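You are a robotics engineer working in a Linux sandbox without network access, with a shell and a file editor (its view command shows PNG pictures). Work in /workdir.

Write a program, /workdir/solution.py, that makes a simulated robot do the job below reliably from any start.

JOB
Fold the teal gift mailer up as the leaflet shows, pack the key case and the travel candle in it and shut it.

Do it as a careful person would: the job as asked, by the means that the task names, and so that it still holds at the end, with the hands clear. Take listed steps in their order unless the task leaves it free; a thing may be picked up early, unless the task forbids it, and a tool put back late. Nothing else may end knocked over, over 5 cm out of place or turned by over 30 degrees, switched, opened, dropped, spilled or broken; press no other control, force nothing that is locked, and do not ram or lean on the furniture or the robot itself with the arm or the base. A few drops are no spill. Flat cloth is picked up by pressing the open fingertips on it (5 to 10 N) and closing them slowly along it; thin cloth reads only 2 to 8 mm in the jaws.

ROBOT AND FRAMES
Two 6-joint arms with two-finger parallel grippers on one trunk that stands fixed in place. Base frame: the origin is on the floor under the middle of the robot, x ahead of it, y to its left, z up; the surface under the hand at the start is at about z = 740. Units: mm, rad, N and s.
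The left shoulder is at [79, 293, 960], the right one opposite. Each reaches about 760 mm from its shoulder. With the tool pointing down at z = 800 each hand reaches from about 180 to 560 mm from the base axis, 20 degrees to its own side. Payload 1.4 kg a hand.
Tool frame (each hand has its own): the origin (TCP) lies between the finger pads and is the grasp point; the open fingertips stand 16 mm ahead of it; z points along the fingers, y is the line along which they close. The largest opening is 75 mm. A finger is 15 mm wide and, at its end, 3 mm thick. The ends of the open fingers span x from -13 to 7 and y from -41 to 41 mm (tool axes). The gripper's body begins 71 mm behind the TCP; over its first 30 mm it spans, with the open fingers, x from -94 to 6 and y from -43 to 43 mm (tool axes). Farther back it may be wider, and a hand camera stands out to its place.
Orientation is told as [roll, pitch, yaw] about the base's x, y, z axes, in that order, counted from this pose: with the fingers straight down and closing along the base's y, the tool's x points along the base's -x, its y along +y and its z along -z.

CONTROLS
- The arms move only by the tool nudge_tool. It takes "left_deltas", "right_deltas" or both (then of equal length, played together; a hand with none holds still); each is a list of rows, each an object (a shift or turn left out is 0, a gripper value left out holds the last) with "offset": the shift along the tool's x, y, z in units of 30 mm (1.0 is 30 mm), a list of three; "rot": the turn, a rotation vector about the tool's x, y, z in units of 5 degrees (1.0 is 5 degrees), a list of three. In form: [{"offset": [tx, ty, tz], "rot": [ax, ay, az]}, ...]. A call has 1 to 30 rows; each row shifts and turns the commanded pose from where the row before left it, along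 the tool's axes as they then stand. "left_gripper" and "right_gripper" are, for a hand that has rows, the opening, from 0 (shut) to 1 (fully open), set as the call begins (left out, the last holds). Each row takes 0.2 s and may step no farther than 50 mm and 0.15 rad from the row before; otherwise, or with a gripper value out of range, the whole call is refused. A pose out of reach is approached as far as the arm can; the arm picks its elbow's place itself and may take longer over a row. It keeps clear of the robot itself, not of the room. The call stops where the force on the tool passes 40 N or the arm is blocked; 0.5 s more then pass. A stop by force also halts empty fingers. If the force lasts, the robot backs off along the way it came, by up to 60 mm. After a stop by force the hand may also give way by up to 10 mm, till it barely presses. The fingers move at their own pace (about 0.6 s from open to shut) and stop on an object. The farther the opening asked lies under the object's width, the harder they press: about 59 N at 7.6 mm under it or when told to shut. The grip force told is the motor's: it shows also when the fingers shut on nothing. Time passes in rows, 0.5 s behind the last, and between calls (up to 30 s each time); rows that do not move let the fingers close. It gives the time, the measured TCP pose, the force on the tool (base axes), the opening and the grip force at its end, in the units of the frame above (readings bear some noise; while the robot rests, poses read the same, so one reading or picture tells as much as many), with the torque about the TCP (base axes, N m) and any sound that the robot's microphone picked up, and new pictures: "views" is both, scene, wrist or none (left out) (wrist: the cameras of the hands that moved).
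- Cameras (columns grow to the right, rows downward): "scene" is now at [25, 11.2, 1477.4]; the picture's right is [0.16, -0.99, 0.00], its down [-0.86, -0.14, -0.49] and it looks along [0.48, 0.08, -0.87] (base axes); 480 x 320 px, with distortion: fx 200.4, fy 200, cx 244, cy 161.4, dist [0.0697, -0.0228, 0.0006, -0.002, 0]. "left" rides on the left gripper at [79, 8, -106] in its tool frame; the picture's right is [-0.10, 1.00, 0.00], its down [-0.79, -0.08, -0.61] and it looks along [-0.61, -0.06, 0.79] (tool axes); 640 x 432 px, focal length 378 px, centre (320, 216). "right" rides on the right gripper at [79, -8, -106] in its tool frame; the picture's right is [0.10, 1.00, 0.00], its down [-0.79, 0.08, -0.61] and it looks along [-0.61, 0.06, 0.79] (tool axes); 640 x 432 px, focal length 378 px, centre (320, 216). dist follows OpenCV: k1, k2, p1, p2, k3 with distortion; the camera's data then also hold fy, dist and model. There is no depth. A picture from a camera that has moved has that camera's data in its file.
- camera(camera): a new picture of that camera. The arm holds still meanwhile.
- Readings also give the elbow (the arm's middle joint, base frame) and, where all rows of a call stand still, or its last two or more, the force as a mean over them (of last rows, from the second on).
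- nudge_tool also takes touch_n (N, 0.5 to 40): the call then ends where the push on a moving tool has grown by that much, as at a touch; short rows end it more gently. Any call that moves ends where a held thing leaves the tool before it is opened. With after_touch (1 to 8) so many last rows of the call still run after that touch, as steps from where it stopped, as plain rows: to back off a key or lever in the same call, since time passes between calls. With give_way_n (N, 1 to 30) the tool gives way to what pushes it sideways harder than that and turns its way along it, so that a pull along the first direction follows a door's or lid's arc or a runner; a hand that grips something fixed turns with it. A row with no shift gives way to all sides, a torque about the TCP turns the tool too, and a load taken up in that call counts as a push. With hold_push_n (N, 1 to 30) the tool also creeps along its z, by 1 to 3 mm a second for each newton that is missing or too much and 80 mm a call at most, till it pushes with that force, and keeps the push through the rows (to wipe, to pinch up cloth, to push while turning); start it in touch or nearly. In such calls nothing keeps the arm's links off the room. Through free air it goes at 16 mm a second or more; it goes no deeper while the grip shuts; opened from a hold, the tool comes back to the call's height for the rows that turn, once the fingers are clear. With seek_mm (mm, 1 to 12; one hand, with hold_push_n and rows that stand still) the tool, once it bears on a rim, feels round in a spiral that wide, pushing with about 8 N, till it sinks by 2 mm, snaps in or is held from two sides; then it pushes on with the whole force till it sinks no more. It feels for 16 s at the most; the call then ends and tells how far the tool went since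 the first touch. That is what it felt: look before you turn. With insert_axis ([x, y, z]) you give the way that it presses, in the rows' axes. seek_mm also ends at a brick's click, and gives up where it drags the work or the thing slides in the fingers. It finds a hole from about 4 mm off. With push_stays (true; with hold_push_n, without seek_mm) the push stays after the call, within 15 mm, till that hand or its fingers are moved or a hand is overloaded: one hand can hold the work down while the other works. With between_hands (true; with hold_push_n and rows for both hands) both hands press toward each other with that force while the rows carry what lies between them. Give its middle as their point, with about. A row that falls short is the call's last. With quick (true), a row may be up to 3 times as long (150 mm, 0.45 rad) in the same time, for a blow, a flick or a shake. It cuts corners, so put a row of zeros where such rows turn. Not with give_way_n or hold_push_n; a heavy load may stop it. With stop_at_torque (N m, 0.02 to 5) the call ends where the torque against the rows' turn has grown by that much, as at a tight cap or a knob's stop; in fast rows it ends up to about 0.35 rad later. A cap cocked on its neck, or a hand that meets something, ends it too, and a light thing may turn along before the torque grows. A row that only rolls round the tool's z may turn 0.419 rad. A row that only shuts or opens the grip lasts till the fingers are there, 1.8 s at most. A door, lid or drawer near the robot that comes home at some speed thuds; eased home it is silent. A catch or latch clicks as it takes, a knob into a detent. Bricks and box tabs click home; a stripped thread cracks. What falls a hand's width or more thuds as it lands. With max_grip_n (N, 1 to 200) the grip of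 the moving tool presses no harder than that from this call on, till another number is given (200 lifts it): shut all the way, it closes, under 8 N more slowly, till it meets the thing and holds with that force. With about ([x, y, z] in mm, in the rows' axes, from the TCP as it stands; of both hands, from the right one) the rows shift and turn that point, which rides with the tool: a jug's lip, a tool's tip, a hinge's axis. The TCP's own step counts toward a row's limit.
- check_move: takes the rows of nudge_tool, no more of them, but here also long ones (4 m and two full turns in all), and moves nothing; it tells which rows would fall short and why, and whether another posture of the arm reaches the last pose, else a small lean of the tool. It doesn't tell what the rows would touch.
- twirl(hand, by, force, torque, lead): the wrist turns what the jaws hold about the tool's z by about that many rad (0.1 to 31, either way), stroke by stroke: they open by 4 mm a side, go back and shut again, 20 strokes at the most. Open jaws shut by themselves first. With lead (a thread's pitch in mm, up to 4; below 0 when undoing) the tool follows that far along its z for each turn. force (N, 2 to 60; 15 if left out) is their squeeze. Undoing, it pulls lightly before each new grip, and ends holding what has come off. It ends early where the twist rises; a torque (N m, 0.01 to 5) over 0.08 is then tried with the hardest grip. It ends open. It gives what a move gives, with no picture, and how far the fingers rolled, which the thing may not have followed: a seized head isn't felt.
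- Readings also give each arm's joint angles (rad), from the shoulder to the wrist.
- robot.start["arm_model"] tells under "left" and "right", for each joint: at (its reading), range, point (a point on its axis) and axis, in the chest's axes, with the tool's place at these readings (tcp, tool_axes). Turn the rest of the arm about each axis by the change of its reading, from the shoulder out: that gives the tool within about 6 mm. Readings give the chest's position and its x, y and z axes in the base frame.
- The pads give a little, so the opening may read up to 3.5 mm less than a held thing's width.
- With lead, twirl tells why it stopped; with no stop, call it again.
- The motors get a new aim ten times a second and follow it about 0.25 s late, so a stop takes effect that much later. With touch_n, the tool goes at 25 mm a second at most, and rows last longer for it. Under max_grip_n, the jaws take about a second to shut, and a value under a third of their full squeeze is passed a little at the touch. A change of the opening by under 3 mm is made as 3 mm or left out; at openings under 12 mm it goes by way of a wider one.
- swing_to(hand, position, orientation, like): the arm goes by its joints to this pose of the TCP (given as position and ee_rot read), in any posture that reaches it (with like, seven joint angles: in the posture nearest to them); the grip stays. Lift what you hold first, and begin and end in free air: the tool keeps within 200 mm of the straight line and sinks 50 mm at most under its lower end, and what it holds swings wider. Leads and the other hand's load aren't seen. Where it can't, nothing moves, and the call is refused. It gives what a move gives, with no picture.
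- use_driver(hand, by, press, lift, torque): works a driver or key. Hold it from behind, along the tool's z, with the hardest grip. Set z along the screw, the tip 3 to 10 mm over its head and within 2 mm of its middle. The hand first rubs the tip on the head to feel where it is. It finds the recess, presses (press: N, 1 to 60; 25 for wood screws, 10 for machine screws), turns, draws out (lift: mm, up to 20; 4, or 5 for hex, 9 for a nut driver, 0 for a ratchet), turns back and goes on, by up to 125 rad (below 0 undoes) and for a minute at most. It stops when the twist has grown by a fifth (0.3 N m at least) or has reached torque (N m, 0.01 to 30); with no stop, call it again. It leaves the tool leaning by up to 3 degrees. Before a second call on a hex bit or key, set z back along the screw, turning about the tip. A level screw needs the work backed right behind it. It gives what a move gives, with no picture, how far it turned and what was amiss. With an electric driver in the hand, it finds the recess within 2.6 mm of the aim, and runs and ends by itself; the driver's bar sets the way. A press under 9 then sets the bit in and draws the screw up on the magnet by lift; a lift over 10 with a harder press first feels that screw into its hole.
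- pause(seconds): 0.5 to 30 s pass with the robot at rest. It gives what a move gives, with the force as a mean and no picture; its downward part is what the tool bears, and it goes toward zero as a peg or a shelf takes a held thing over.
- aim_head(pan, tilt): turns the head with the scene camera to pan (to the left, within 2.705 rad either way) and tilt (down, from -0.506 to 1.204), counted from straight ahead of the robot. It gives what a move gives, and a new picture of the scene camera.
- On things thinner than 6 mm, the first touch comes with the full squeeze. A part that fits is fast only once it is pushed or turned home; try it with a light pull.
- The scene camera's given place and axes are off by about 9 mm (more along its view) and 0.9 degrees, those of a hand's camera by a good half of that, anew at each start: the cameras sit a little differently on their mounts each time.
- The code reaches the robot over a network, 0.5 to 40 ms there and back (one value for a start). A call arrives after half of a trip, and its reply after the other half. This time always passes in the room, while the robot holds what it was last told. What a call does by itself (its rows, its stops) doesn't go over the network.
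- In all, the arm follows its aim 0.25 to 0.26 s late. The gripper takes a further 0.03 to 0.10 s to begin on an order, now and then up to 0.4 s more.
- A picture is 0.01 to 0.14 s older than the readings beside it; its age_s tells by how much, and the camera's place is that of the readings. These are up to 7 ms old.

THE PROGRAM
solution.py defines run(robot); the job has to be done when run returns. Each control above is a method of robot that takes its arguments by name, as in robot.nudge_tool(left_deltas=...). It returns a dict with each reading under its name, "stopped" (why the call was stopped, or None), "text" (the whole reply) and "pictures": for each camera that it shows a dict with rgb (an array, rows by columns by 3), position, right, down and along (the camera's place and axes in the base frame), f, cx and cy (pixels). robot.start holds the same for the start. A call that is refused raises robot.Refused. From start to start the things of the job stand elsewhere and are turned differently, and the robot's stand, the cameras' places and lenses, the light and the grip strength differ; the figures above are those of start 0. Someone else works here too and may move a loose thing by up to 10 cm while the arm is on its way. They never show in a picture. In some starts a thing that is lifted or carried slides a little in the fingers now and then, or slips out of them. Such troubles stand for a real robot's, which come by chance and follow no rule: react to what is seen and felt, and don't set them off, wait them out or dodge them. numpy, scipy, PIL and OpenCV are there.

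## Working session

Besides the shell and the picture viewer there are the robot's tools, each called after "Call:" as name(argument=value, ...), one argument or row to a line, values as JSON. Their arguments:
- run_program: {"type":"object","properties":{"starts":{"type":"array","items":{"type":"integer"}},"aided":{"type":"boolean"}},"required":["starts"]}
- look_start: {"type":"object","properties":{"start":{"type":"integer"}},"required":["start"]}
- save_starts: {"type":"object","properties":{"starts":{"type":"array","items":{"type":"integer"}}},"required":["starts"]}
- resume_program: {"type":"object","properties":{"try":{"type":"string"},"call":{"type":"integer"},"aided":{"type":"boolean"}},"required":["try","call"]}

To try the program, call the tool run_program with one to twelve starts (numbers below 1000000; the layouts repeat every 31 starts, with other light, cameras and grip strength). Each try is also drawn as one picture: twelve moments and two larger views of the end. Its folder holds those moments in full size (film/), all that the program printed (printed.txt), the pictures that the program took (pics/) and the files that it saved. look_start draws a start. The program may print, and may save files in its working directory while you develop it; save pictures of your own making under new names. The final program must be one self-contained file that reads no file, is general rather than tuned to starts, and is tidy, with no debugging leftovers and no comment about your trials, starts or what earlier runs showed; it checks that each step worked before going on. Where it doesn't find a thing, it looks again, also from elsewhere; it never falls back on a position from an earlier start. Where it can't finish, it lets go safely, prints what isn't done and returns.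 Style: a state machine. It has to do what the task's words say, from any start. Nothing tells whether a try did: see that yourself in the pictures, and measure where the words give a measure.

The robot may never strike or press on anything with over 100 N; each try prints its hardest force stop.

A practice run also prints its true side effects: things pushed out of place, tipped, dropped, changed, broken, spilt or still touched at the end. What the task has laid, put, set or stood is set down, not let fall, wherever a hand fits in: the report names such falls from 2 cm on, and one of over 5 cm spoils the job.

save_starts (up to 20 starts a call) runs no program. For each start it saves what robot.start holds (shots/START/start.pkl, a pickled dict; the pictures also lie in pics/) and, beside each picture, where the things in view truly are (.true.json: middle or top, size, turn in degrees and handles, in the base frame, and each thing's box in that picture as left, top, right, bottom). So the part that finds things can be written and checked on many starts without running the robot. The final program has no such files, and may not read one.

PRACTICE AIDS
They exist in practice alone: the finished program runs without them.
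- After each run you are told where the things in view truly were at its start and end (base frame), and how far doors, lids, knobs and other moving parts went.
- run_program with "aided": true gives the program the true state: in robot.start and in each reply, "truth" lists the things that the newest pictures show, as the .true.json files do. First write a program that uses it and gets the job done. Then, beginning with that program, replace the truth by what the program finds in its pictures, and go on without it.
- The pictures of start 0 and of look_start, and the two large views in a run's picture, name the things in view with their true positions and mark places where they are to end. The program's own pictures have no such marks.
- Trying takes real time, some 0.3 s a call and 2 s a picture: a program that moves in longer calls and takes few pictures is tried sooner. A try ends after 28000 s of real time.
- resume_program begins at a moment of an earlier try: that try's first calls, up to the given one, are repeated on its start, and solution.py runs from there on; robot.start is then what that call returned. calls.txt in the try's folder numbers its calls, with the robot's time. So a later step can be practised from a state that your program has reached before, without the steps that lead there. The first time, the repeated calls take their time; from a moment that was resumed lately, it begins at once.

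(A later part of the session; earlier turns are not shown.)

```bash
cd /workdir; cat dev/lib_job.py
```

```text
# ---------------------------------------------------------------- the job



def crease_moment(angle, length):
    """About what it takes to fold a fresh crease this far, in N mm."""
    return length * np.interp(angle, (0, 20, 40, 90, 135), (0, 1.3, 1.7, 1.2, 0.9))


def tangent(angle, size):
    """A push along a rising fold's way, as (u, w, z)."""
    return (0, *polar(size, angle + 90))


class Job(Layout):
    # ------------------------------------------------------------ common moves

    def fit_box(self, view, loose):
        """Fits the mailer's place and the angles of the loose creases to a picture. False if it doesn't fit."""
        shape = Shape(self.place, self.angles)
        for search in range(0 if not loose else 1, 3):
            shape = coarse_fit(view, shape, loose) if search else shape
            fitted, quality = fine_fit(view, shape, loose)
            self.trace('fit', fitted.place, quality, *('%.0f' % fitted.angles[name] for name in loose))
            if quality > 0.68:
                self.place = fitted.place
                self.angles.update({name: fitted.angles[name] for name in loose})
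                return True
        return False

    def look_over(self, *loose):
        """Looks at the mailer while no hand holds it."""
        if not any(self.fit_box(view, loose) for view in self.viewpoints()):
            raise Failure('the mailer is not to be made out')

    def confirm(self, within=8):
        """Looks whether the mailer still lies where the hands expect it."""
        before = self.place
        if not self.fit_box(self.body.look(), ()) or apart(before, self.place) > within:
            raise Failure('the mailer has moved')

    def site(self, arm):
        """The arm's frame at the middle of the floor, square to the mailer."""
        return Site(arm, self.place, wrap(self.place[2], 90))

    def lid_arm(self):
        """The arm on the lid's side while the lid points sideways."""
        return self.left if abs(wrap(self.place[2])) < 90 else self.right

    def on_panel(self, site, name, x, y, off=0.0, angles=()):
        """A point off a panel's outer face and the way into that face, both in the site's frame.
        x (counted to the panel's own side) and y tell where it lies in the flat blank."""
        (origin, axes), (R, t) = box_frame(self.place), panel_frames({**self.angles, **dict(angles)})[name]
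        point = R @ vec(x * (name[1] if isinstance(name, tuple) else 1), y, -off) + t
        return site.of(origin + axes @ point), axes @ R[:, 2] @ site.axes

    def press(self, path, u, w, *turned, clear=12, force=20):
        """Adds to the path: comes down on the card from above and holds it."""
        site = self.site(path.arm)
        return path.to(site.goal(u, w, clear, *turned)).to(site.goal(u, w, 3, *turned), step=6).push((0, 0, -force))

    def lift_off(self, arm, height=12):
        return arm.path().push(NO_PUSH).shift((0, 0, height), step=12)

    def over_edge(self, path, u, edge, opening):
        corner = (-6.7, opening / 2)
        site = self.site(path.arm)
        return path.to(site.goal(u, edge + 5, 25, -14, 0, 12, corner)).to(site.goal(u, edge + 5, 5, -14, 0, 12, corner), step=10)

    def get_under(self, arm, u, edge, opening, push):
        """Brings the outer finger under the flat card's edge. One corner of the fingertip pushes on the edge
        and lifts it by friction; the hand then rocks about that corner till the other one is underneath."""
        site, corner = self.site(arm), (-6.7, opening / 2)
        self.body.settle(arm)
        path = arm.path().to(site.goal(u, edge + 4, 0.5, -14, 0, 12, corner, (0, 0, -2)), step=2)
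        path.to(site.goal(u, edge, 0.5, -14, 0, 12, corner, (0, -4, -3)), step=1).push(site.axes @ (0, -push, -3)).wait(2)
        for inward, z, yaw, lean, roll, share in ((0, 10, -14, 0, 12, 1), (0.6, 14, -14, 22, 14, 1), (1.4, 16, 8, 22, 30, 0.7),
                                                  (10, 16, 0, 15, 40, 0.2)):
            path.to(site.goal(u, edge - inward, z, yaw, lean, roll, corner, (0, -push * share, 0)), step=2.5, turn_step=3)
        self.play(path)
        self.trace('under', site.tip(corner))

    # ------------------------------------------------------------ steps

    def raise_front(self):
        holder = self.lid_arm()
        arm = self.other(holder)
        site, u, opening = self.site(arm), -42, 22
        self.play(self.press(holder.path(0), u, 135, 0, 14, 10, force=25), self.over_edge(arm.path(opening), u, 110, opening))
        self.get_under(arm, u, 110, opening, 8)

        def on_wall(angle, push=0.0):
            return site.goal(u, *(polar(46, angle) + (51.5, 1.3)), 0, 15, 42, (0, opening / 2), tangent(angle, push))

        def sweep(start, end):
            return arm.path().to(*(on_wall(a, crease_moment(a, 170) / 46) for a in np.arange(start, end + 1, 8)), step=9)

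        self.play(self.press(self.lift_off(holder, 17), u, -8, 0, 14, 25, clear=20), arm.path().to(on_wall(8), step=3))
        self.trace('held')
        self.play(sweep(14, 78).to(on_wall(55), on_wall(28), step=12))
        self.trace('half')
        self.play(self.press(self.lift_off(holder, 8), u, 33, 0, 14, 25))
        self.play(sweep(38, 142))
        self.angles['front'] = 83
        self.trace('over', site.tip((0, opening / 2)))
        self.body.pause(20)
        self.play(arm.path().to(*(on_wall(a) for a in np.linspace(135, 65, 8)), step=9).shift(site.axes @ (0, 15, 40)))
        self.trace('free')

    def raise_back(self):
        arm = self.lid_arm()
        holder = self.other(arm)
        site, hold, u, opening = self.site(arm), self.site(holder), -30, 40
        self.play(self.lift_off(arm, 30).to(site.goal(u, 262, 30, -14, 0, 12)), holder.path(0).shift((0, 0, 50)))
        self.play(self.press(holder.path().to(hold.goal(u, -6, 100, 0, 14, 5)), u, -6, 0, 14, 5),
                  self.over_edge(arm.path(opening), u, 262.4, opening))
        self.get_under(arm, u, 262.4, opening, 6)

        def on_lid(angle, push=0.0):
            yaw, lean = (np.interp(angle, (80, 140), ends) for ends in ((0, -33), (10, 18)))
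            return site.goal(u, *(polar(192, angle) + (51.5, 1.3)), yaw, lean, 45, (0, opening / 2), tangent(angle, push))

        self.play(arm.path().to(on_lid(4), step=4).to(*(on_lid(a, 1.0) for a in np.linspace(8, 70, 12)), step=24)
                  .to(*(on_lid(a) for a in np.linspace(60, 25, 6)), step=30))
        self.trace('up')
        self.play(self.press(self.lift_off(holder, 65).to(hold.goal(-120, 0, 70, -45, 14, 0), hold.goal(-150, 15, 60, -90, 20, -22)), -150, 15, -90, 20, -25))
        self.trace('held')
        self.play(arm.path().to(*(on_lid(a, 1.0) for a in np.linspace(32, 146, 19)), step=24))
        self.angles['back'] = 81
        self.trace('over', site.tip((0, opening / 2)))
        self.body.pause(20)
        self.play(arm.path().to(*(on_lid(a) for a in np.linspace(138, 72, 11)), step=24).shift(site.axes @ (0, 10, 50)))
        self.trace('free')

    def face_front(self):
        """Takes the front wall between the fingers and turns the mailer till that wall faces the robot."""
        arm = self.lid_arm()
        holder, start = self.other(arm), self.place.copy()
        self.play(self.lift_off(holder, 25).to(self.site(holder).goal(-170, 60, 110, -60, 14, 0), Site(holder).goal(300, 330, 100, -20)))
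        site = self.site(arm)
        self.play(arm.path(40).to(site.goal(-50, 60, 245, 0, 35, 45), site.goal(-50, -58, 210, 0, 35, 30), site.goal(-30, -58, 80, 0, 25))
                  .to(site.goal(-30, -57, 28, 0, 25), step=14))
        self.play(arm.path(0).to(site.goal(-30, -51.5, 28, 0, 25), step=1.5).wait(4), max_grip_n=20)
        self.trace('pinched', arm.width)
        expect(arm.width > 1, 'the front wall is not between the fingers')
        end = vec(*FRONT_ON, start[2] + wrap(-90 - start[2]))
        self.play(arm.path().to(*(Site(arm, p, site.heading + p[2] - start[2]).goal(-30, -51.5, 30, 0, 25)
                                  for p in np.linspace(start, end, 19)[1:]), step=15))
        self.place = end
        self.play(arm.path(40).wait(2).shift((0, 0, 70), step=18), max_grip_n=200)
        self.trace('turned')

    def hold_floor(self, holder):
        site = self.site(holder)
        self.play(holder.path(0).over(site.goal(-8, 24, 80, 0, 24, 10), 95))
        self.confirm()
        self.play(self.press(holder.path(), -8, 24, 0, 24, 10, force=14))

    def stand_by(self, arm, height=110):
        """The path that takes a hand up and out to its own side."""
        return arm.path().push(NO_PUSH).over(self.site(arm).goal(-50, 220, 130, 0, 20, 10), height)

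    def hands_off(self):
        self.play(*(self.stand_by(arm) for arm in self.arms))

    def ear_point(self, wall, angle, radius=38.0, height=10.0, off=4.0):
        """A point off the outer face of the ear at this angle, as (u, w, z)."""
        s = 1 if wall == 'back' else -1
        along, across = polar(1, self.angles[wall]), polar(1, self.angles[wall] + 90)
        out, inward = polar(radius, angle) + polar(off, angle - 90)
        u, z = (51.5, 1.3) + along * height + across * inward
        return s * u, 85 + out, z

    def fold_ear(self, arm, wall):
        site = self.site(arm)
        stages = np.array({'front': ((-18, 30, 30), (0, 30, 30), (45, 25, 30), (90, 20, 35), (EAR_OVER, 18, 38)),
                           'back': ((-18, 10, 45), (0, 10, 45), (45, 25, 45), (90, 35, 38), (EAR_OVER, 37, 35))}[wall], float)

        def on_ear(angle, push=0.0):
            lean, roll = (np.interp(angle, stages[:, 0], column) for column in stages[:, 1:].T)
            point = vec(*self.ear_point(wall, angle))
            return site.goal(*point, 0, lean, roll, push=push * unit(self.ear_point(wall, angle + 1) - point))

        start = on_ear(-18)
        self.play(arm.path(0).over((start[0] + site.axes @ (0, 45, 25), *start[1:]), 70).to(start, step=18)
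                  .to(*(on_ear(a, crease_moment(a, 53) / 38) for a in np.linspace(-9, EAR_OVER, 16)), step=9))
        self.trace(wall + ' ear over', site.tip())
        self.body.pause(5)
        self.angles[wall + ' ear', -arm.side] = 86
        self.play(arm.path().to(*(on_ear(a) for a in np.linspace(EAR_OVER - 12, 60, 6)), step=12).shift(site.axes @ (0, 45, 30)))
        self.trace('free')

    def hold_lid(self, holder):
        """Pinches the lid's edge from the side and stands the back wall upright with it."""
        site, lean = self.site(holder), 62

        def on_lid(angle, out=0.0, push=0.0):
            u, z = polar(103, angle) + (51.5, 1.3)
            return site.goal(u, 67 + out, z, -90 + 0.12 * out, lean, 90 - angle, push=(0, 0, -push))

        now = self.angles['back']
        self.play(holder.path(60).over(on_lid(now, 100), 100).to(on_lid(now), step=24))
        self.trace('round lid')
        self.play(holder.path(0).wait(5), max_grip_n=35)
        self.trace('pinched', holder.width)
        expect(holder.width > 1, 'the lid is not between the fingers')
        self.play(holder.path().to(on_lid(91), step=6).to(on_lid(91, 0, 6)))
        self.angles['back'] = 91
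        self.trace('lid held', site.tip())

    def nudge_front(self, arm):
        site = self.site(arm)
        self.play(arm.path(0).over(site.goal(-90, 50, 48, 0, 25, 10), 110).to(site.goal(-60, 50, 48, 0, 25, 10), step=6).wait(2))
        self.trace('nudged', site.tip())
        self.play(arm.path().to(site.goal(-76, 50, 48, 0, 25, 10), step=4).shift((-10, 0, 60)))
        self.angles['front'] = 82
        self.trace('free')

    def on_flap(self, arm, angle, finger, push=0.0, radius=106):
        return self.site(arm).goal(-26, *(polar(radius, angle) + (88.2, 1.3)), 0, 25, 38, (0, finger), tangent(angle, push))

    def raise_side(self, arm):
        site, opening = self.site(arm), 40
        self.play(self.over_edge(arm.path(opening), -26, 210.4, opening))
        self.get_under(arm, -26, 210.4, opening, 6)
        self.play(arm.path().to(self.on_flap(arm, 6, opening / 2), step=4)
                  .to(*(self.on_flap(arm, a, opening / 2, 1.2) for a in np.linspace(12, 80, 10)), step=18))
        self.trace('upright')
        self.play(arm.path().to(*(self.on_flap(arm, a, opening / 2) for a in np.linspace(68, 32, 4)), step=24).shift(site.axes @ (0, 15, 35)))
        self.angles['outer', -arm.side] = 37
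        self.trace('let go')

    def roll_side(self, arm):
        site, opening = self.site(arm), 60
        inner = -opening / 2 - 2.5
        self.play(arm.path(opening).over(self.on_flap(arm, 20, inner, 0, 145), 125).to(self.on_flap(arm, 24, inner), step=15))
        self.angles['outer', -arm.side] = 90
        self.play(arm.path().to(*(self.on_flap(arm, a, inner, 1.2) for a in np.linspace(32, 90, 8)), step=16))
        self.trace('upright')
        for angles in (np.linspace(100, 135, 5), np.linspace(145, 180, 5)):
            self.play(arm.path().to(*(site.goal(-11, *(polar(np.interp(a, (90, 180), (46, 38)), a) + (83, 61)), 0, 30,
                                                np.interp(a, (90, 180), (38, 0)), (0, -opening / 2 - 1), tangent(a, 3.5)) for a in angles), step=8))
            self.trace('rolled', site.tip((0, -opening / 2)))
        self.angles.update({('top', -arm.side): 90, ('inner', -arm.side): 30})
        self.play(arm.path().to(site.goal(-11, 105, 48, 0, 30, 0, (0, opening / 2), (0, 0, -3)), step=5))
        self.trace('down', site.tip((0, -opening / 2)))

    def roll_side_again(self, arm):
        """Stands a side up whose creases are folded already, and turns its inner wall down into the box."""
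        site, rest = self.site(arm), self.angles['outer', -arm.side]

        def behind(angle, opening=75, roll=32.0, push=0.0):
            return site.goal(-11, *(polar(47, angle) + polar(1.5, angle - 90) + (88.2, 1.3)), 0, 30, roll, (0, opening / 2), tangent(angle, push))

        self.play(arm.path(75).over(behind(rest - 20), 125).to(*(behind(a, push=2.5) for a in np.linspace(rest, 90, 6)), step=8))
        self.trace('upright again', site.tip((0, 37.5)))
        self.play(arm.path(50).to(behind(90, 50, push=2)).wait(2))
        self.trace('narrowed', site.tip((0, 25)))
        self.play(arm.path().to(behind(90, 50, 0), turn_step=4))
        self.trace('down', site.tip((0, -25)))

    def seat_tab(self, arm):
        """Draws the inner wall against the outer one, stroking it down so that its tab drops into the slot."""
        site = self.site(arm)

        def astride(opening, z, roll=0.0, clear=0.0, push=0.0):
            return site.goal(-10, 89.5 + clear + (60 - z) * np.tan(np.radians(roll)), z, 0, 30, -roll, (0, opening / 2), (0, 0, -push))

        for opening, z, push in ((48, 38, 2), (42, 27, 2), (32, 23, 0), (17, 25, -1)):
            self.play(arm.path(opening).to(astride(opening, z, 0, 1.5, push), step=4).wait(1))
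            self.trace('closing', site.tip((0, -opening / 2)), arm.width)
        clicks = self.body.clicks
        for roll, push in ((7, -1), (11, 3), (14, 6), (17, 8), (20, 8), (12, 9), (19, 10)):
            self.play(arm.path().to(astride(17, 25, roll, 0, push), turn_step=1.2))
            self.trace('roll', roll, site.tip((0, -opening / 2)), arm.width)
            if self.body.clicks > clicks:
                break
        self.angles.update({('top', -arm.side): 80, ('inner', -arm.side): 99})
        self.play(arm.path(44).to(site.goal(-10, 85, 25, 0, 30, 0)).wait(2).shift((0, 0, 60), step=24))
        self.trace('out')

    def release_lid(self, holder):
        self.play(holder.path(50).push(NO_PUSH), max_grip_n=200)
        self.trace('open')
        self.play(holder.path().shift(self.site(holder).axes @ (0, 130, 10)))
        self.trace('away')

    def press_side(self, arm):
        site = self.site(arm)
        self.play(arm.path(0).over(site.goal(-8, 84, 70, -60, 15, 0), 80).to(site.goal(-8, 84, 63, -60, 15, 0), step=3).push((0, 0, -10)).wait(2))
        self.trace('pressed', site.tip())
        self.play(self.lift_off(arm, 20))

    def hold_wall(self, holder):
        """Pinches the finished side wall and presses the box on the table."""
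        site = self.site(holder)
        self.play(holder.path(36).over(site.goal(-30, 85, 72, 0, 55, 0), 85).to(site.goal(-15, 85, 49, 0, 55, 0), step=14))
        self.play(holder.path(0).wait(3), max_grip_n=45)
        expect(holder.width > 4, 'the side wall is not between the fingers')
        self.play(holder.path().push((0, 0, -15)))
        self.trace('wall held', site.tip(), holder.width)

    def slide_box(self, holder, to, push=0.0):
        """Slides the box by the wall that the holder pinches."""
        self.place = vec(*to, -90)
        site = self.site(holder)
        self.play(holder.path().push(NO_PUSH).to(site.goal(-15, 85, 50, 0, 55, 0), step=14).push((0, 0, -push)))

    def release_wall(self, holder):
        self.play(holder.path().push(NO_PUSH))
        self.play(holder.path(36), max_grip_n=200)
        self.play(holder.path().shift(self.site(holder).axes @ (-30, 0, 40)))

    def fold_tuck(self, arm):
        """Pinches the tuck flap from the side and turns it about its crease."""
        site = self.site(arm)

        def on_tuck(lid, tuck, out=0.0, push=0.0):
            u, z = (51.5, 60.2) + polar(99.9, 90 + lid) + polar(34, 90 + lid + tuck)
            return site.goal(u, 52 + out, z, -90, np.interp(lid + tuck, (0, 80), (72, 86)), -lid - tuck, push=(push, 0, 0))

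        now = np.clip(self.angles['lid'] + self.angles['tuck'], 0, 56)
        self.play(arm.path(40).over(on_tuck(0, now, 60), 170).to(on_tuck(0, now), step=20))
        self.play(arm.path(0).wait(3), max_grip_n=45)
        self.trace('tuck held', site.tip(), arm.width)
        for part in np.array_split(np.linspace(now, 110, 16)[1:], 3):
            expect(arm.width > 1, 'the tuck flap is not between the fingers')
            self.play(arm.path().to(*(on_tuck(-a / 11, a, 0, a / 85 + crease_moment(a, 144) / 100) for a in part), turn_step=7.5))
            self.trace('tuck over', site.tip(), arm.width)
        self.body.pause(4)
        self.angles.update(lid=0, tuck=56)
        self.play(arm.path().to(*(on_tuck(-10 * (1 - t), 110 - 54 * t) for t in np.linspace(0, 1, 9))))
        self.play(arm.path(24), max_grip_n=200)
        self.play(arm.path().to(on_tuck(0, 56, 80)))
        self.trace('free')

    def fold_wing(self, arm):
        """Sweeps a wing flat against the lid, first with the flat of the fingers on its edge, then with their tips."""
        site, wing, rest = self.site(arm), ('wing', -arm.side), self.angles['lid']
        # wing, how far the lid gives, fingertips' place on the wing (out, up, off), yaw, lean, roll
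        stages = np.array(((-25, 0, 28, 148, 10, -85, 58, 0), (0, 0, 28, 148, 10, -75, 58, 0), (25, 9, 28, 148, 10, -50, 58, 0),
                           (55, 8, 30, 150, 9, -22, 58, 0), (90, 2, 36, 156, 4, -15, 58, 8), (130, -5, 36, 156, 4, -12, 60, 25),
                           (WING_OVER, -9, 36, 156, 4, -10, 62, 32)), float)

        def on_wing(angle, push=0.0):
            lid, out, up, off, *turned = (np.interp(angle, stages[:, 0], column) for column in stages[:, 1:].T)
            point, inward = self.on_panel(site, wing, 76.9 + out, up, off, {wing: angle, 'lid': rest + lid})
            return site.goal(*point, *turned, push=push * inward)

        start = on_wing(-25)
        self.play(arm.path(0).over((start[0] + site.axes @ (0, 50, 10), *start[1:]), 120).to(start, step=25))
        for angles in np.array_split(np.linspace(-12, WING_OVER, 20), 5):
            self.play(arm.path().to(*(on_wing(a, crease_moment(a, 90) / 42) for a in angles), step=9))
            self.angles[wing] = angles[-1]

        self.body.pause(2)
        self.angles[wing] = 93
        self.play(arm.path().to(*(on_wing(a) for a in np.linspace(WING_OVER - 14, 75, 7)), step=12).shift(site.axes @ (-30, 40, 20)))
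        self.trace('free')

    def shut_lid(self, arm):
        """One finger presses the tuck flap down, which folds the lid and keeps the box on the table. Both fingers
        then draw the flap in behind the front wall, and the other one presses the lid home."""
        site = self.site(arm)

        def faces(lid, tuck):
            """The fingertips' places on the outer faces of lid and tuck flap, as (u, z)."""
            crease = vec(51.5, 60.2) + polar(99.9, 90 + lid)
            return crease - polar(18, 90 + lid) + polar(1.3, lid), crease + polar(40, 90 + lid + tuck) + polar(1.3, lid + tuck)

        def finger(point, across, roll, push=0.0):
            return site.goal(point[0], 10, point[1], -90, np.interp(roll, (-60, -25), (44, 55)), roll, (6.5, across), (0, 0, -push))

        def beak(lid, tuck):
            a, b = faces(lid, tuck)
            opening = np.linalg.norm(a - b)
            return opening, finger(a, opening / 2, np.degrees(np.arctan2(b[1] - a[1], a[0] - b[0])), np.interp(lid, (20, 60), (4.5, 2.5)))

        lid, tuck = self.angles['lid'], self.angles['tuck']
        self.play(arm.path(54).over(finger(faces(lid, tuck)[1] + (-5, 18), -27, 18), 205))
        self.body.settle(arm)
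        self.trace('over tuck', site.tip((6.5, -27)))
        for a, b, push in ((lid, tuck, 0), (lid + 1, 75, 1), (lid + 2, 92, 2.5), (lid + 2, 108, 3.5)):
            self.play(arm.path().to(finger(faces(a, b)[1], -27, np.interp(b, (75, 108), (18, 8)), push), step=5))
            self.angles.update(lid=a, tuck=b)
            self.trace('down', a, b, site.tip((6.5, -27)), faces(a, b)[1])
        tuck = 116
        for lid in np.linspace(lid + 4, 64, 7):
            opening, goal = beak(lid, tuck)
            self.play(arm.path(opening).to(goal, step=5, turn_step=4))
            self.angles.update(lid=lid, tuck=tuck)
            self.trace('beak', lid, tuck, site.tip((6.5, opening / 2)), faces(lid, tuck)[0], arm.width)
        self.play(arm.path().to(finger(faces(67, 0)[0], opening / 2, -20, 3), turn_step=5))
        self.angles.update(lid=67, tuck=103)
        self.trace('tuck let go', site.tip((6.5, opening / 2)))
        self.play(arm.path().to(*(finger(faces(a, 0)[0], opening / 2, np.interp(a, (67, 85), (-20, 10)), 3) for a in (74, 82, 90)), step=4))
        self.angles.update(lid=90, tuck=90)
        self.trace('shut', site.tip((6.5, opening / 2)))
        self.play(arm.path().push((0, 0, -8)).wait(2))
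        self.trace('pressed', site.tip((6.5, opening / 2)))

    def lid_gap(self, arm):
        """How much higher the lid's front stands than its back, as the hand's camera sees it from the side."""
        site, heights = self.site(arm), np.arange(30, 130, 0.5)
        self.play(arm.path(75).over(site.goal(0, 270, 100, -90, 35), 150))
        view = self.body.look(arm)
        columns = site.origin + np.array([[(u, -80, z) for z in heights] for u in (-35, 35)]) @ site.axes.T
        teal = view.sample(cv2.blur(view.hue, (3, 3)), view.project(columns)) > 0.3
        self.trace('profile', [heights[column].max() for column in teal if column.any()])
        expect(teal[:, :40].mean(1).min() > 0.7, 'the mailer is not to be seen from the side')
        return 0.5 * (teal[0].sum() - teal[1].sum())

    def put_in(self, arm, item, half):
        """Carries the item low over the table to the box's side, and sets it down in its left (1) or right (-1) half."""
        site = self.site(arm)

        def held(z, w=28 * half * arm.side, push=0.0):
            return site.goal(-3 if z < 101 else -22, w, z, 0, PACKING_LEAN, push=(0, 0, -push))

        self.play(arm.path().over(held(CARRY_HEIGHT, 190), CARRY_HEIGHT))
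        self.check_hold(arm, item)
        self.confirm()
        self.play(arm.path().to(held(108, 170), held(108), held(100), step=28))
        self.body.settle(arm, within=1.5)
        self.check_hold(arm, item)
        self.trace('over box', site.tip())
        self.play(arm.path().to(held(30), step=12).to(held(9.6, push=2), step=4))
        self.trace('down', site.tip(), arm.width)
        self.check_hold(arm, item)
        if site.tip()[2] > 36:
            self.play(arm.path().to(held(100), step=12).to(held(108), held(108, 190)))
            raise Failure('the %s does not go down into the box' % item.name)
        self.let_go(arm, item.width + 6)
        self.play(arm.path().to(held(70), step=12).to(held(108), held(108, 150)))
        self.trace('packed')

    def filled_area(self):
        """How many square mm of something pale are to be seen in the box."""
        view, (origin, axes) = self.body.look(), box_frame(self.place)
        grid = plane_grid((0, 0), 72, 2.0, 20.0)[22:-13] @ axes.T + origin
        return 4 * np.sum((view.top_view(view.hue, grid) < 0.15) & (view.top_view(view.grey, grid) > 0.25))


WING_OVER = 172
EAR_OVER = 143
FRONT_ON = (420, 0)
```

```bash
cd /workdir; cat dev/lib_open.py dev/lib_fit.py
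```

```text
# ---------------------------------------------------------------- finding and laying out

HEAD = (0.0, 1.05)
PIVOT = vec(0, 60, 0)       # the blank is turned about this point of it
LOOKS = ((130, -50, 5, 0), (70, -20, 15, 20), (70, -90, 0, -10), (90, -70, 25, 10), (60, 0, 5, 35))  # height, yaw, lean, roll
PRESS_POINTS = np.array(mirrored([(0, -72), (105, -73), (178, 0), (120, 0), (105, 75), (92, 168), (35, 228)]) + [(0, 60)], float)
PACKING_LEAN = 30
CARRY_HEIGHT = 35


def pivot_of(place):
    return place[:2] + (rot_z(place[2]) @ PIVOT)[:2]


def place_with(pivot, yaw):
    return vec(*(pivot - (rot_z(yaw) @ PIVOT)[:2]), yaw)


def apart(a, b):
    """About how far the mailer's rim lies apart at these two places."""
    return np.linalg.norm(a[:2] - b[:2]) + 2.5 * abs(wrap(a[2] - b[2]))


class Grasp:
    """How an arm takes an item: where the hand's back faces, its lean, and how far along the item its tips lie."""

    def __init__(self, arm, heading, lean, along):
        self.arm, self.heading, self.lean, self.along = arm, heading, lean, along

    def goal(self, at, height, turned=0.0, push=0.0):
        return Site(self.arm, at, self.heading + turned).goal(self.along, 0, height, 0, self.lean, push=(0, 0, -push))

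    def view_of(self, at):
        """A goal from which the hand's camera sees the item: with the hand steep if it reaches that, else drawn back."""
        steep, back = (Site(self.arm, at, self.heading).goal(self.along - 80 * np.tan(np.radians(lean)), 0, 85, 0, lean)
                       for lean in (min(self.lean, 8), self.lean))
        return steep if self.arm.can([steep]) else back


class Layout:
    """Knows where things are, and moves the flat blank and the items about."""

    def __init__(self, robot):
        self.body = Body(robot)
        self.left, self.right = self.arms = self.body.arms
        self.play = self.body.play
        self.place, self.work_place = None, None
        self.angles = dict.fromkeys(CREASES, 0.0)
        self.items = make_items()
        self.series = []

    def other(self, arm):
        return self.right if arm is self.left else self.left

    def aside(self, arm, ahead=280, out=490):
        """The path that takes a hand out of the scene camera's view of the table."""
        goal = arm.within_reach(Site(arm).goal(ahead, out, 240))
        return arm.path().push(NO_PUSH).over(goal, 170 if self.angles['back'] > 10 else 90)

    def viewpoints(self):
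        """Pictures of the table: first as things stand, then with the hands and the head elsewhere."""
        yield self.body.look()
        for pan, ahead, out in ((0, 280, 490), (0.35, 380, 570), (-0.35, 280, 330)):
            self.play(*(self.aside(arm, ahead, out) for arm in self.arms))
            self.body.aim_head(pan, HEAD[1])
            view = self.body.look()
            self.body.aim_head(*HEAD)
            yield view
        self.play(*(self.aside(arm) for arm in self.arms))

    # ------------------------------------------------------------ the flat blank

    def find_blank(self):
        for view in self.viewpoints():
            place, seen = search_blank(view, (450, -30), 300, np.arange(-180, 180, 5.0))
            shape, quality = fine_fit(view, Shape(search_blank(view, place, 12, place[2] + np.arange(-4, 5.0), 2.0)[0]), ())
            self.trace('blank', shape.place, seen, quality)
            if seen > 0.75 and camera_over_blank(view, shape.place):
                self.place = shape.place
                return view
        raise Failure('the flat blank is not to be seen')

    def fit_mounts(self):
        for ahead, out, height in ((380, 330, 150), (360, 430, 110), (400, 250, 110)):
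            arms = [arm for arm in self.arms if not arm.mount_fitted]
            if arms:
                self.play(*(arm.path(75).over(Site(arm).goal(ahead, out, height), 100) for arm in arms))
            for arm in arms:
                mount = fit_mount(arm.name, [self.body.look(arm)])
                arm.mount, arm.mount_fitted = mount or arm.mount, bool(mount)
                self.trace('mount', arm.mount[0], arm.mount_fitted)

    def look_goal(self, arm, height, yaw, lean, roll):
        """A goal within reach from which the hand's camera looks as squarely at the blank as it can."""
        p, R, _ = Site(arm).goal(0, 0, height, yaw, lean, roll)
        eye, along = p + R @ arm.mount[0], R @ arm.mount[1][:, 2]
        best = pivot_of(self.place) - (eye + along * (TABLE - eye[2]) / along[2])[:2]
        best[0] = min(best[0], 430)
        goals = (Site(arm, at).goal(0, 0, height, yaw, lean, roll) for at in np.linspace(best, (380, 200 * arm.side), 12))
        return next((goal for goal in goals if arm.can([goal])), None)

    def calibrate_on_blank(self, looks):
        """Looks at the blank with both hands' cameras, and fits the arms and the scene camera to what they see."""
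        before, sightings = self.place, []
        for arm in self.arms:
            for goal in filter(None, (self.look_goal(arm, *look) for look in looks)):
                self.play(arm.path(75).over(goal, 60), self.aside(self.other(arm)))
                view = self.body.look(arm)
                found = camera_over_blank(view, search_blank(view, before, 50, before[2] + np.arange(-12, 13.0, 2))[0])
                sightings += [(view, found)] if found else []
            self.play(self.aside(arm))
        view = self.find_blank()
        head = camera_over_blank(view, self.place)
        counts = [sum(seen.arm is arm for seen, _ in sightings) for arm in self.arms]
        if apart(before, self.place) > 4:
            raise Failure('the blank has been moved')
        if min(counts) < 2:
            raise Failure('the blank does not show clearly')
        self.series.append((before, sightings))
        places, misfit = calibrate(self.arms, self.series)
        self.trace('calibrated', counts, places[-1], misfit)
        if misfit > 2.5:
            self.series.pop()
            raise Failure('the pictures of the blank do not agree')
        self.place = places[-1]
        origin, axes = box_frame(self.place)
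        self.body.correct_head(view, origin + axes @ head[0], axes @ head[1])

    def drawing(self, arm, track):
        """The goals with which a hand presses on the blank and draws it along the track; None if out of reach."""
        pushes = np.c_[2.6 * unit(np.gradient(track, axis=0)) * (1, arm.side), np.full(len(track), -6)]
        options = ([Site(arm, at).goal(0, 0, 3, 0, lean, roll, push=push) for at, push in zip(track, pushes)]
                   for lean in (14, 26, 3, 40, -10) for roll in (12, 28))
        return next((goals for goals in options if arm.can(goals[::4])), None)

    def strokes(self):
        """Ways to draw the blank toward the work place, the best first. It takes two hands far apart to turn it."""
        miss, start = wrap(self.work_place[2] - self.place[2]), pivot_of(self.place)
        shift = pivot_of(self.work_place) - (abs(miss) > 60) * vec(25, 10) - start

        def tracks(by):
            places = [place_with(start + t * shift, self.place[2] + t * by) for t in np.linspace(0, 1.15, 9)]
            return np.stack([PRESS_POINTS @ rot_z(place[2])[:2, :2].T + place[:2] for place in places], 1)

        for limit in (50, 30) if np.linalg.norm(shift) < 70 else (10,):
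            own = tracks(np.clip(miss, -limit, limit))
            span = (own[:, None, :, 1] - own[None, :, :, 1]).min(-1)
            for i, k in zip(*np.unravel_index(np.argsort(-span, None)[:25], span.shape)):
                if span[i, k] > 170:
                    yield {self.left: own[i], self.right: own[k]}
        for track in sorted(tracks(0), key=lambda track: np.linalg.norm(track[0] - start)):
            yield {self.left if track[4, 1] > 0 else self.right: track}

    def slide_blank(self):
        for tracks in self.strokes():
            ways = {arm: self.drawing(arm, track) for arm, track in tracks.items()}
            if all(ways.values()):
                self.play(*(arm.path(0).over((way[0][0] + (0, 0, 18), way[0][1], NO_PUSH), 50) for arm, way in ways.items()))
                self.play(*(arm.path().shift((0, 0, -18), step=9).push((0, 0, -6)).to(*way, step=30) for arm, way in ways.items()))
                self.play(*(self.aside(arm, 320, 400) for arm in ways))
                return
        raise Failure('the blank is out of reach')

    # ------------------------------------------------------------ the items

    def find(self, item):
        for view in self.viewpoints():
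            others = [other.place for other in self.items if other is not item and other.place is not None]
            place, score = find_item(view, item, (450, 0), 620, others)
            self.trace('item', item.name, place, score)
            if score > 0.5:
                item.place = place
                return view
        raise Failure('the %s is not to be seen' % item.name)

    def room_needed(self, grid):
        """For each point of the grid, how far it lies outside the room that the mailer and the fingertips need."""
        needed = (np.linalg.norm(grid - pivot_of(self.work_place) + (12, 5), axis=-1) < 255) \
            | (np.linalg.norm(grid - FRONT_ON, axis=-1) < 235)
        step = grid[0, 1, 0] - grid[0, 0, 0]
        needed = needed.astype(np.uint8)
        for shift in np.linspace((0, 0), pivot_of(self.work_place) - pivot_of(self.place), 8):
            for *_, outline in PANELS.values():
                corners = outline @ rot_z(self.place[2])[:2, :2].T + self.place[:2] + shift - grid[0, 0]
                cv2.fillPoly(needed, [np.round(corners / step).astype(np.int32)], 1)
        return cv2.distanceTransform(1 - needed, cv2.DIST_L2, 5) * step

    def in_the_way(self, item, view):
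        grid = free_table(view)[0]
        nearest = np.linalg.norm(grid - item.place[:2], axis=-1).argmin()
        return self.room_needed(grid).flat[nearest] < item.radius + 12

    def grasp_for(self, item, for_packing):
        """The best way to take the item that the robot allows, or None."""
        headings = np.arange(-180, 180, 10.0) if item.round else wrap(item.place[2] + vec(0, 180))
        leans = (PACKING_LEAN,) if for_packing else (30, 20, 40, 10, 50, 0, -12, -22)
        shifts = (0,) if for_packing or item.round else (0, 22, -22)
        options = [(abs(heading) / 3 + abs(lean - PACKING_LEAN) + 2 * abs(shift) + 150 * (arm.side * item.place[1] < 0),
                    Grasp(arm, heading, lean, shift + item.grip_at * lean / PACKING_LEAN))
                   for arm in self.arms for heading in headings for lean in leans for shift in shifts]
        for _, grasp in sorted(options, key=lambda option: option[0]):
            goals = [grasp.view_of(item.place), grasp.goal(item.place, 35), grasp.goal(item.place, 6)]
            if grasp.arm.can(goals, 12) and self.body.allows(grasp.arm, goals):
                return grasp
        return None

    def pick(self, item, grasp):
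        """Takes the item, after a close look at where it lies now."""
        arm = grasp.arm
        self.play(arm.path(75).over(grasp.view_of(item.place), 100), self.aside(self.other(arm)))
        place, score = find_item(self.body.look(arm), item, item.place, 50)
        self.trace('close look', item.name, arm.name, grasp.heading, grasp.lean, place, score)
        if score < 0.45 or np.linalg.norm(place[:2] - item.place[:2]) > 22:
            raise Failure('the %s is no longer where it was seen' % item.name)
        item.place = place
        grasp.heading += 0 if item.round else wrap(place[2] - grasp.heading, 180)
        self.play(arm.path().to(grasp.goal(place, 32), step=20))
        self.body.settle(arm, within=1.5)
        still, score = find_item(self.body.look(arm), item, place, 20)
        self.trace('last look', item.name, still, score)
        expect(score > 0.35 and np.linalg.norm(still[:2] - place[:2]) < 12, 'the %s has been moved' % item.name)
        self.play(arm.path().to(grasp.goal(place, 7), step=8))
        if arm.tip()[2] > TABLE + 13:
            raise Failure('the fingers have come down on the %s' % item.name)
        self.play(arm.path(0).wait(3), max_grip_n=30)
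        self.trace('gripped', arm.tip(), arm.width)
        self.check_hold(arm, item)
        arm.load = item, arm.goal
        self.play(arm.path().shift((0, 0, 11), step=6))
        self.check_hold(arm, item)

    def check_hold(self, arm, item):
        if not -6 < arm.width - item.width < 3:
            raise Failure('the %s is not in the hand' % item.name)

    def let_go(self, arm, opening):
        arm.load = None
        self.play(arm.path(opening).push(NO_PUSH).wait(2), max_grip_n=200)

    def put_back(self, arm):
        """Sets what the hand still holds down where it was taken."""
        (item, taken), arm.load = arm.load, None
        if abs(arm.width - item.width) < 6:
            self.play(arm.path().over((taken[0] + (0, 0, 12), *taken[1:]), CARRY_HEIGHT).to(taken, step=4))
            self.let_go(arm, 75)

    def free_spots(self, view, item):
        """Places on the bare table, out of the way, where the item can lie; the best come first."""
        grid, bare = free_table(view)
        bare = cv2.morphologyEx(bare.astype(np.uint8), cv2.MORPH_CLOSE, np.ones((2, 2), np.uint8))
        bare[np.linalg.norm(grid - item.place[:2], axis=-1) < item.radius + 25] = 1
        room = np.minimum(cv2.distanceTransform(bare, cv2.DIST_L2, 5) * 8 - 5, self.room_needed(grid) - 25)
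        spots = grid[room > item.radius]
        cost = np.linalg.norm(np.abs(spots) - (400, 380), axis=-1) + 0.5 * np.linalg.norm(spots - item.place[:2], axis=-1)
        return spots[np.argsort(cost)]

    def set_aside(self, item, view):
        """Carries the item, just over the table, to a free place where it is easy to take."""
        spots, grasp = self.free_spots(view, item), self.grasp_for(item, False)
        if not grasp:
            raise Failure('the %s is out of reach' % item.name)
        self.pick(item, grasp)
        arm, others = grasp.arm, [other.place[:2] for other in self.items if other is not item and other.place is not None]
        for spot in spots[spots[:, 1] * arm.side > 0][:600:6]:
            track = np.linspace(item.place[:2], spot, 9)
            height = CARRY_HEIGHT if any(np.linalg.norm(track - other, axis=1).min() < 150 for other in others) else 18
            for turned in (-grasp.heading, -grasp.heading / 2, 0):
                way = [grasp.goal(at, height, turned * k / 8) for k, at in enumerate(track)]
                if arm.can(way[2:]) and self.body.allows(arm, way, 0):
                    self.play(arm.path().to(*way, step=24, turn_step=5))
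                    self.check_hold(arm, item)
                    self.play(arm.path().to(grasp.goal(spot, 12, turned), step=8).to(grasp.goal(spot, 6, turned, 1), step=3))
                    self.let_go(arm, 75)
                    self.trace('set aside', spot, turned)
                    self.play(self.aside(arm))
                    return
        raise Failure('there is no free place for the %s' % item.name)


class Item:
    """A thing to pack: its outline, the part of it that bears a print, and where it was seen last."""

    def __init__(self, name, outline, printed, height, warmth, yaws, grip_at):
        self.name, self.height, self.warmth, self.yaws, self.grip_at = name, height, warmth, yaws, grip_at
        self.outline, self.printed = np.array(outline, float), np.array(printed, float)
        self.width, self.radius = np.ptp(self.outline[:, 1]), np.linalg.norm(self.outline, axis=1).max()
        self.round = len(yaws) == 1
        self.place = None


def make_items():
    circle, square = np.array([polar(1, a) for a in range(0, 360, 15)]), np.array([(1, 1), (-1, 1), (-1, -1), (1, -1)])
    return [Item('travel candle', 24.5 * circle, 21 * circle, 18, 0.16, [0.0], 3.5),
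            Item('key case', square * (37.5, 22.5), square * (29, 13), 17, 0.038, np.arange(-90.0, 90, 6), -7.0)]


def table_like(view, grid):
    """On this grid: how much warmer in colour than the table each point is, and which points are bright enough to tell."""
    image = view.top_view(view.image, grid)
    grey = image.mean(-1)
    warmth = (image[..., 0] - image[..., 2]) / (grey + 0.03)
    usable = (grey > 0.22) & (view.top_view(view.hue, grid) < 0.2)
    plain = usable & (grey > 0.6) & (np.abs(warmth) < 0.12)
    return warmth - (np.median(warmth[plain]) if plain.any() else 0.0), usable & ((grey > 0.4) | (warmth > 0.07))


def over_surroundings(layer, usable, step):
    """What is left of the layer when its patches wider than an item, such as shadows, are taken away."""
    def blurred(values, size):
        weight = cv2.GaussianBlur(usable.astype(np.float32), (0, 0), size / step)
        return cv2.GaussianBlur(np.where(usable, values, 0).astype(np.float32), (0, 0), size / step) / (weight + 1e-4)

    smooth = np.where(usable, blurred(layer, 3), blurred(np.minimum(layer, 0.06), 12))
    disc = cv2.getStructuringElement(cv2.MORPH_ELLIPSE, (2 * int(36 / step) + 1,) * 2)
    return layer - cv2.morphologyEx(smooth, cv2.MORPH_OPEN, disc)


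def search_item(view, item, centre, within, step, yaws=None, but=()):
    """The item's (x, y, yaw) near centre that fits the picture best, and how well (1 at best)."""
    half = int(70 / step)
    grid = plane_grid(centre, half * step + step * np.ceil(within / step), step, TABLE + item.height)
    warmth, usable = table_like(view, grid)
    vote = np.where(usable, np.clip(over_surroundings(warmth, usable, step) / item.warmth - 1, -0.6, 0.6) / 0.6, 0).astype(np.float32)
    for place in but:
        vote[np.linalg.norm(grid[..., :2] - place[:2], axis=-1) < 42] = 0
    foot = (view.pos[:2] - centre[:2]) * item.height / (view.pos[2] - TABLE)

    def filled(points):
        corners = cv2.convexHull(np.round((points / step + half) * 8).astype(np.int32))
        return cv2.fillConvexPoly(np.zeros((2 * half + 1,) * 2, np.float32), corners, 1, shift=3)

    best = None
    for yaw in item.yaws if yaws is None else yaws:
        top, printed = (points @ rot_z(yaw)[:2, :2].T for points in (item.outline, item.printed))
        whole = filled(np.r_[top, top + foot])
        inside, rim = whole - filled(printed), cv2.dilate(whole, np.ones((2 * int(9 / step) + 1,) * 2)) - whole
        scores = cv2.matchTemplate(vote, inside / inside.sum() - rim / rim.sum(), cv2.TM_CCORR) / 2
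        _, score, _, (i, j) = cv2.minMaxLoc(scores)
        if best is None or score > best[1]:
            best = vec(*grid[j + half, i + half, :2], yaw), score
    return best


def find_item(view, item, centre, within, but=()):
    """Searches coarsely, then finely round the best place."""
    place, _ = search_item(view, item, vec(*centre[:2]), within, 3.0, but=but)
    place, _ = search_item(view, item, place, 15, 1.5, but=but)
    return search_item(view, item, place, 4, 0.6, None if item.round else place[2] + np.arange(-6, 6.1, 1.5), but)


def free_table(view):
    """A grid over the table and which of its points show the bare top."""
    grid = plane_grid((500, 0), 640, 8.0, TABLE)
    warmth, usable = table_like(view, grid)
    return grid[..., :2], usable & (np.abs(warmth) < 0.045) & (view.top_view(view.grey, grid) > 0.55)


def near_edge(view):
    """How far ahead the table begins."""
    grid, bare = free_table(view)
    bare = cv2.morphologyEx(bare.astype(np.uint8), cv2.MORPH_OPEN, np.ones((5, 5), np.uint8)) * (grid[..., 0] > 100)
    return np.percentile(grid[0, bare[np.abs(grid[:, 0, 1]) < 350].argmax(1), 0][bare[np.abs(grid[:, 0, 1]) < 350].any(1)], 20)


def rim_points(outline):
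    """Points along an outline, 3 mm apart, with its direction there."""
    sides = [(a + unit(b - a) * d, unit(b - a)) for a, b in zip(outline, np.roll(outline, -1, 0))
             for d in np.arange(2.0, np.linalg.norm(b - a) - 1.9, 3.0)]
    return tuple(np.c_[np.array(column), np.zeros(len(sides))] for column in zip(*sides))


RIMS = {name: rim_points(panel[3]) for name, panel in PANELS.items()}


class Shape:
    """Where the mailer is and how far each of its creases is folded."""

    def __init__(self, place, angles=None):
        self.place, self.angles = np.array(place, float), dict(angles or dict.fromkeys(CREASES, 0.0))

    def changed(self, by):
        """A copy, changed by (x, y, yaw) and then by one number for each crease."""
        return Shape(self.place + by[:3], {name: self.angles[name] + d for name, d in zip(CREASES, by[3:])})

    def faces(self, eye):
        """For each panel the frame of its face that is turned to the eye, and 1 if that is its inner face, else -1."""
        origin, axes = box_frame(self.place)
        frames = {name: (axes @ R, origin + axes @ t) for name, (R, t) in panel_frames(self.angles).items()}
        return {name: (R, t + CARD * R[:, 2], 1) if R[:, 2] @ (eye - t) > CARD / 2 else (R, t, -1) for name, (R, t) in frames.items()}

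    def mask(self, view, scale=1):
        mask = np.zeros(np.array(view.grey.shape) * scale, np.uint8)
        for name, (R, t, _) in self.faces(view.pos).items():
            uv = (view.project(PANELS[name][3] @ R[:, :2].T + t) + 0.5) * scale - 0.5
            cv2.fillPoly(mask, [np.round(np.clip(uv, -3000, 3000) * 8).astype(np.int32)], 1, shift=3)
        return mask


def coarse_fit(view, shape, loose):
    """Shifts the mailer and tries all angles for the loose creases, till it covers the teal in the picture."""
    vote = (view.hue > 0.3).astype(np.float32) - ((view.hue < 0.22) & (view.grey > 0.4))
    vote = cv2.resize(vote, None, fx=2, fy=2)
    steps = np.eye(3 + len(CREASES))

    def best(changes):
        shapes = [shape.changed(change) for change in changes]
        return max(zip(shapes, changes), key=lambda pair: vote[pair[0].mask(view, 2) > 0].sum() - 0.4 * np.abs(pair[1][3:]).sum())[0]

    for size in (36, 24, 24, 12, 12, 6, 6, 3, 3):
        shape = best([0 * steps[0]] + [s * size * step for s in (1, -1) for step in steps[:3] * vec(1, 1, 0.4)[:, None]])
        if size in (12, 3):
            for name in loose:
                shape = best([(a - shape.angles[name]) * steps[3 + CREASES.index(name)] for a in np.r_[shape.angles[name], 0:121:6]])
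    return shape


def fine_fit(view, shape, loose):
    """Fits the mailer's outline to the edges between teal and table. Gives the shape and the share of its outline found."""
    spread = np.r_[6, 6, 3, [10 if name in loose else 2.5 if shape.angles[name] > 10 else 0.7 for name in CREASES]]
    x = np.zeros(len(spread))
    for radius in (4, 3, 2, 2):
        now = shape.changed(x)
        mask, found, count = now.mask(view, 2).astype(np.float32), [], 0
        for name, (R, t, side) in now.faces(view.pos).items():
            uv, normals = image_normals(view, RIMS[name][0] @ R.T + t, side * RIMS[name][1] @ R.T, view.pos, view.axes)
            covered = [view.sample(mask, (uv + d * normals) * 2 + 0.5) for d in (-2, -1, 1.2, 2.5)]
            at, rise = find_steps(view, view.red, uv, normals, radius)
            rim = (covered[0] + covered[1] > 1.8) & (covered[2] + covered[3] < 0.2) & (view.sample(view.grey, uv + 3 * normals) > 0.35)
            good = rim & (rise > 0.12) & (view.sample(view.hue, at - 2 * normals) > 0.25)
            found.append((name, RIMS[name][0][good], normals[good], at[good]))
            count += rim.sum()

        def residual(d):
            faces = shape.changed(x + d).faces(view.pos)
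            return np.concatenate([((view.project(p @ faces[name][0].T + faces[name][1]) - at) * n).sum(1) for name, p, n, at in found])

        step, _, r = robust_step(residual, len(x), radius / 4, spread, x)
        x = x + step
    return shape.changed(x), (np.abs(r) < 0.7).sum() / max(count, 60)
```

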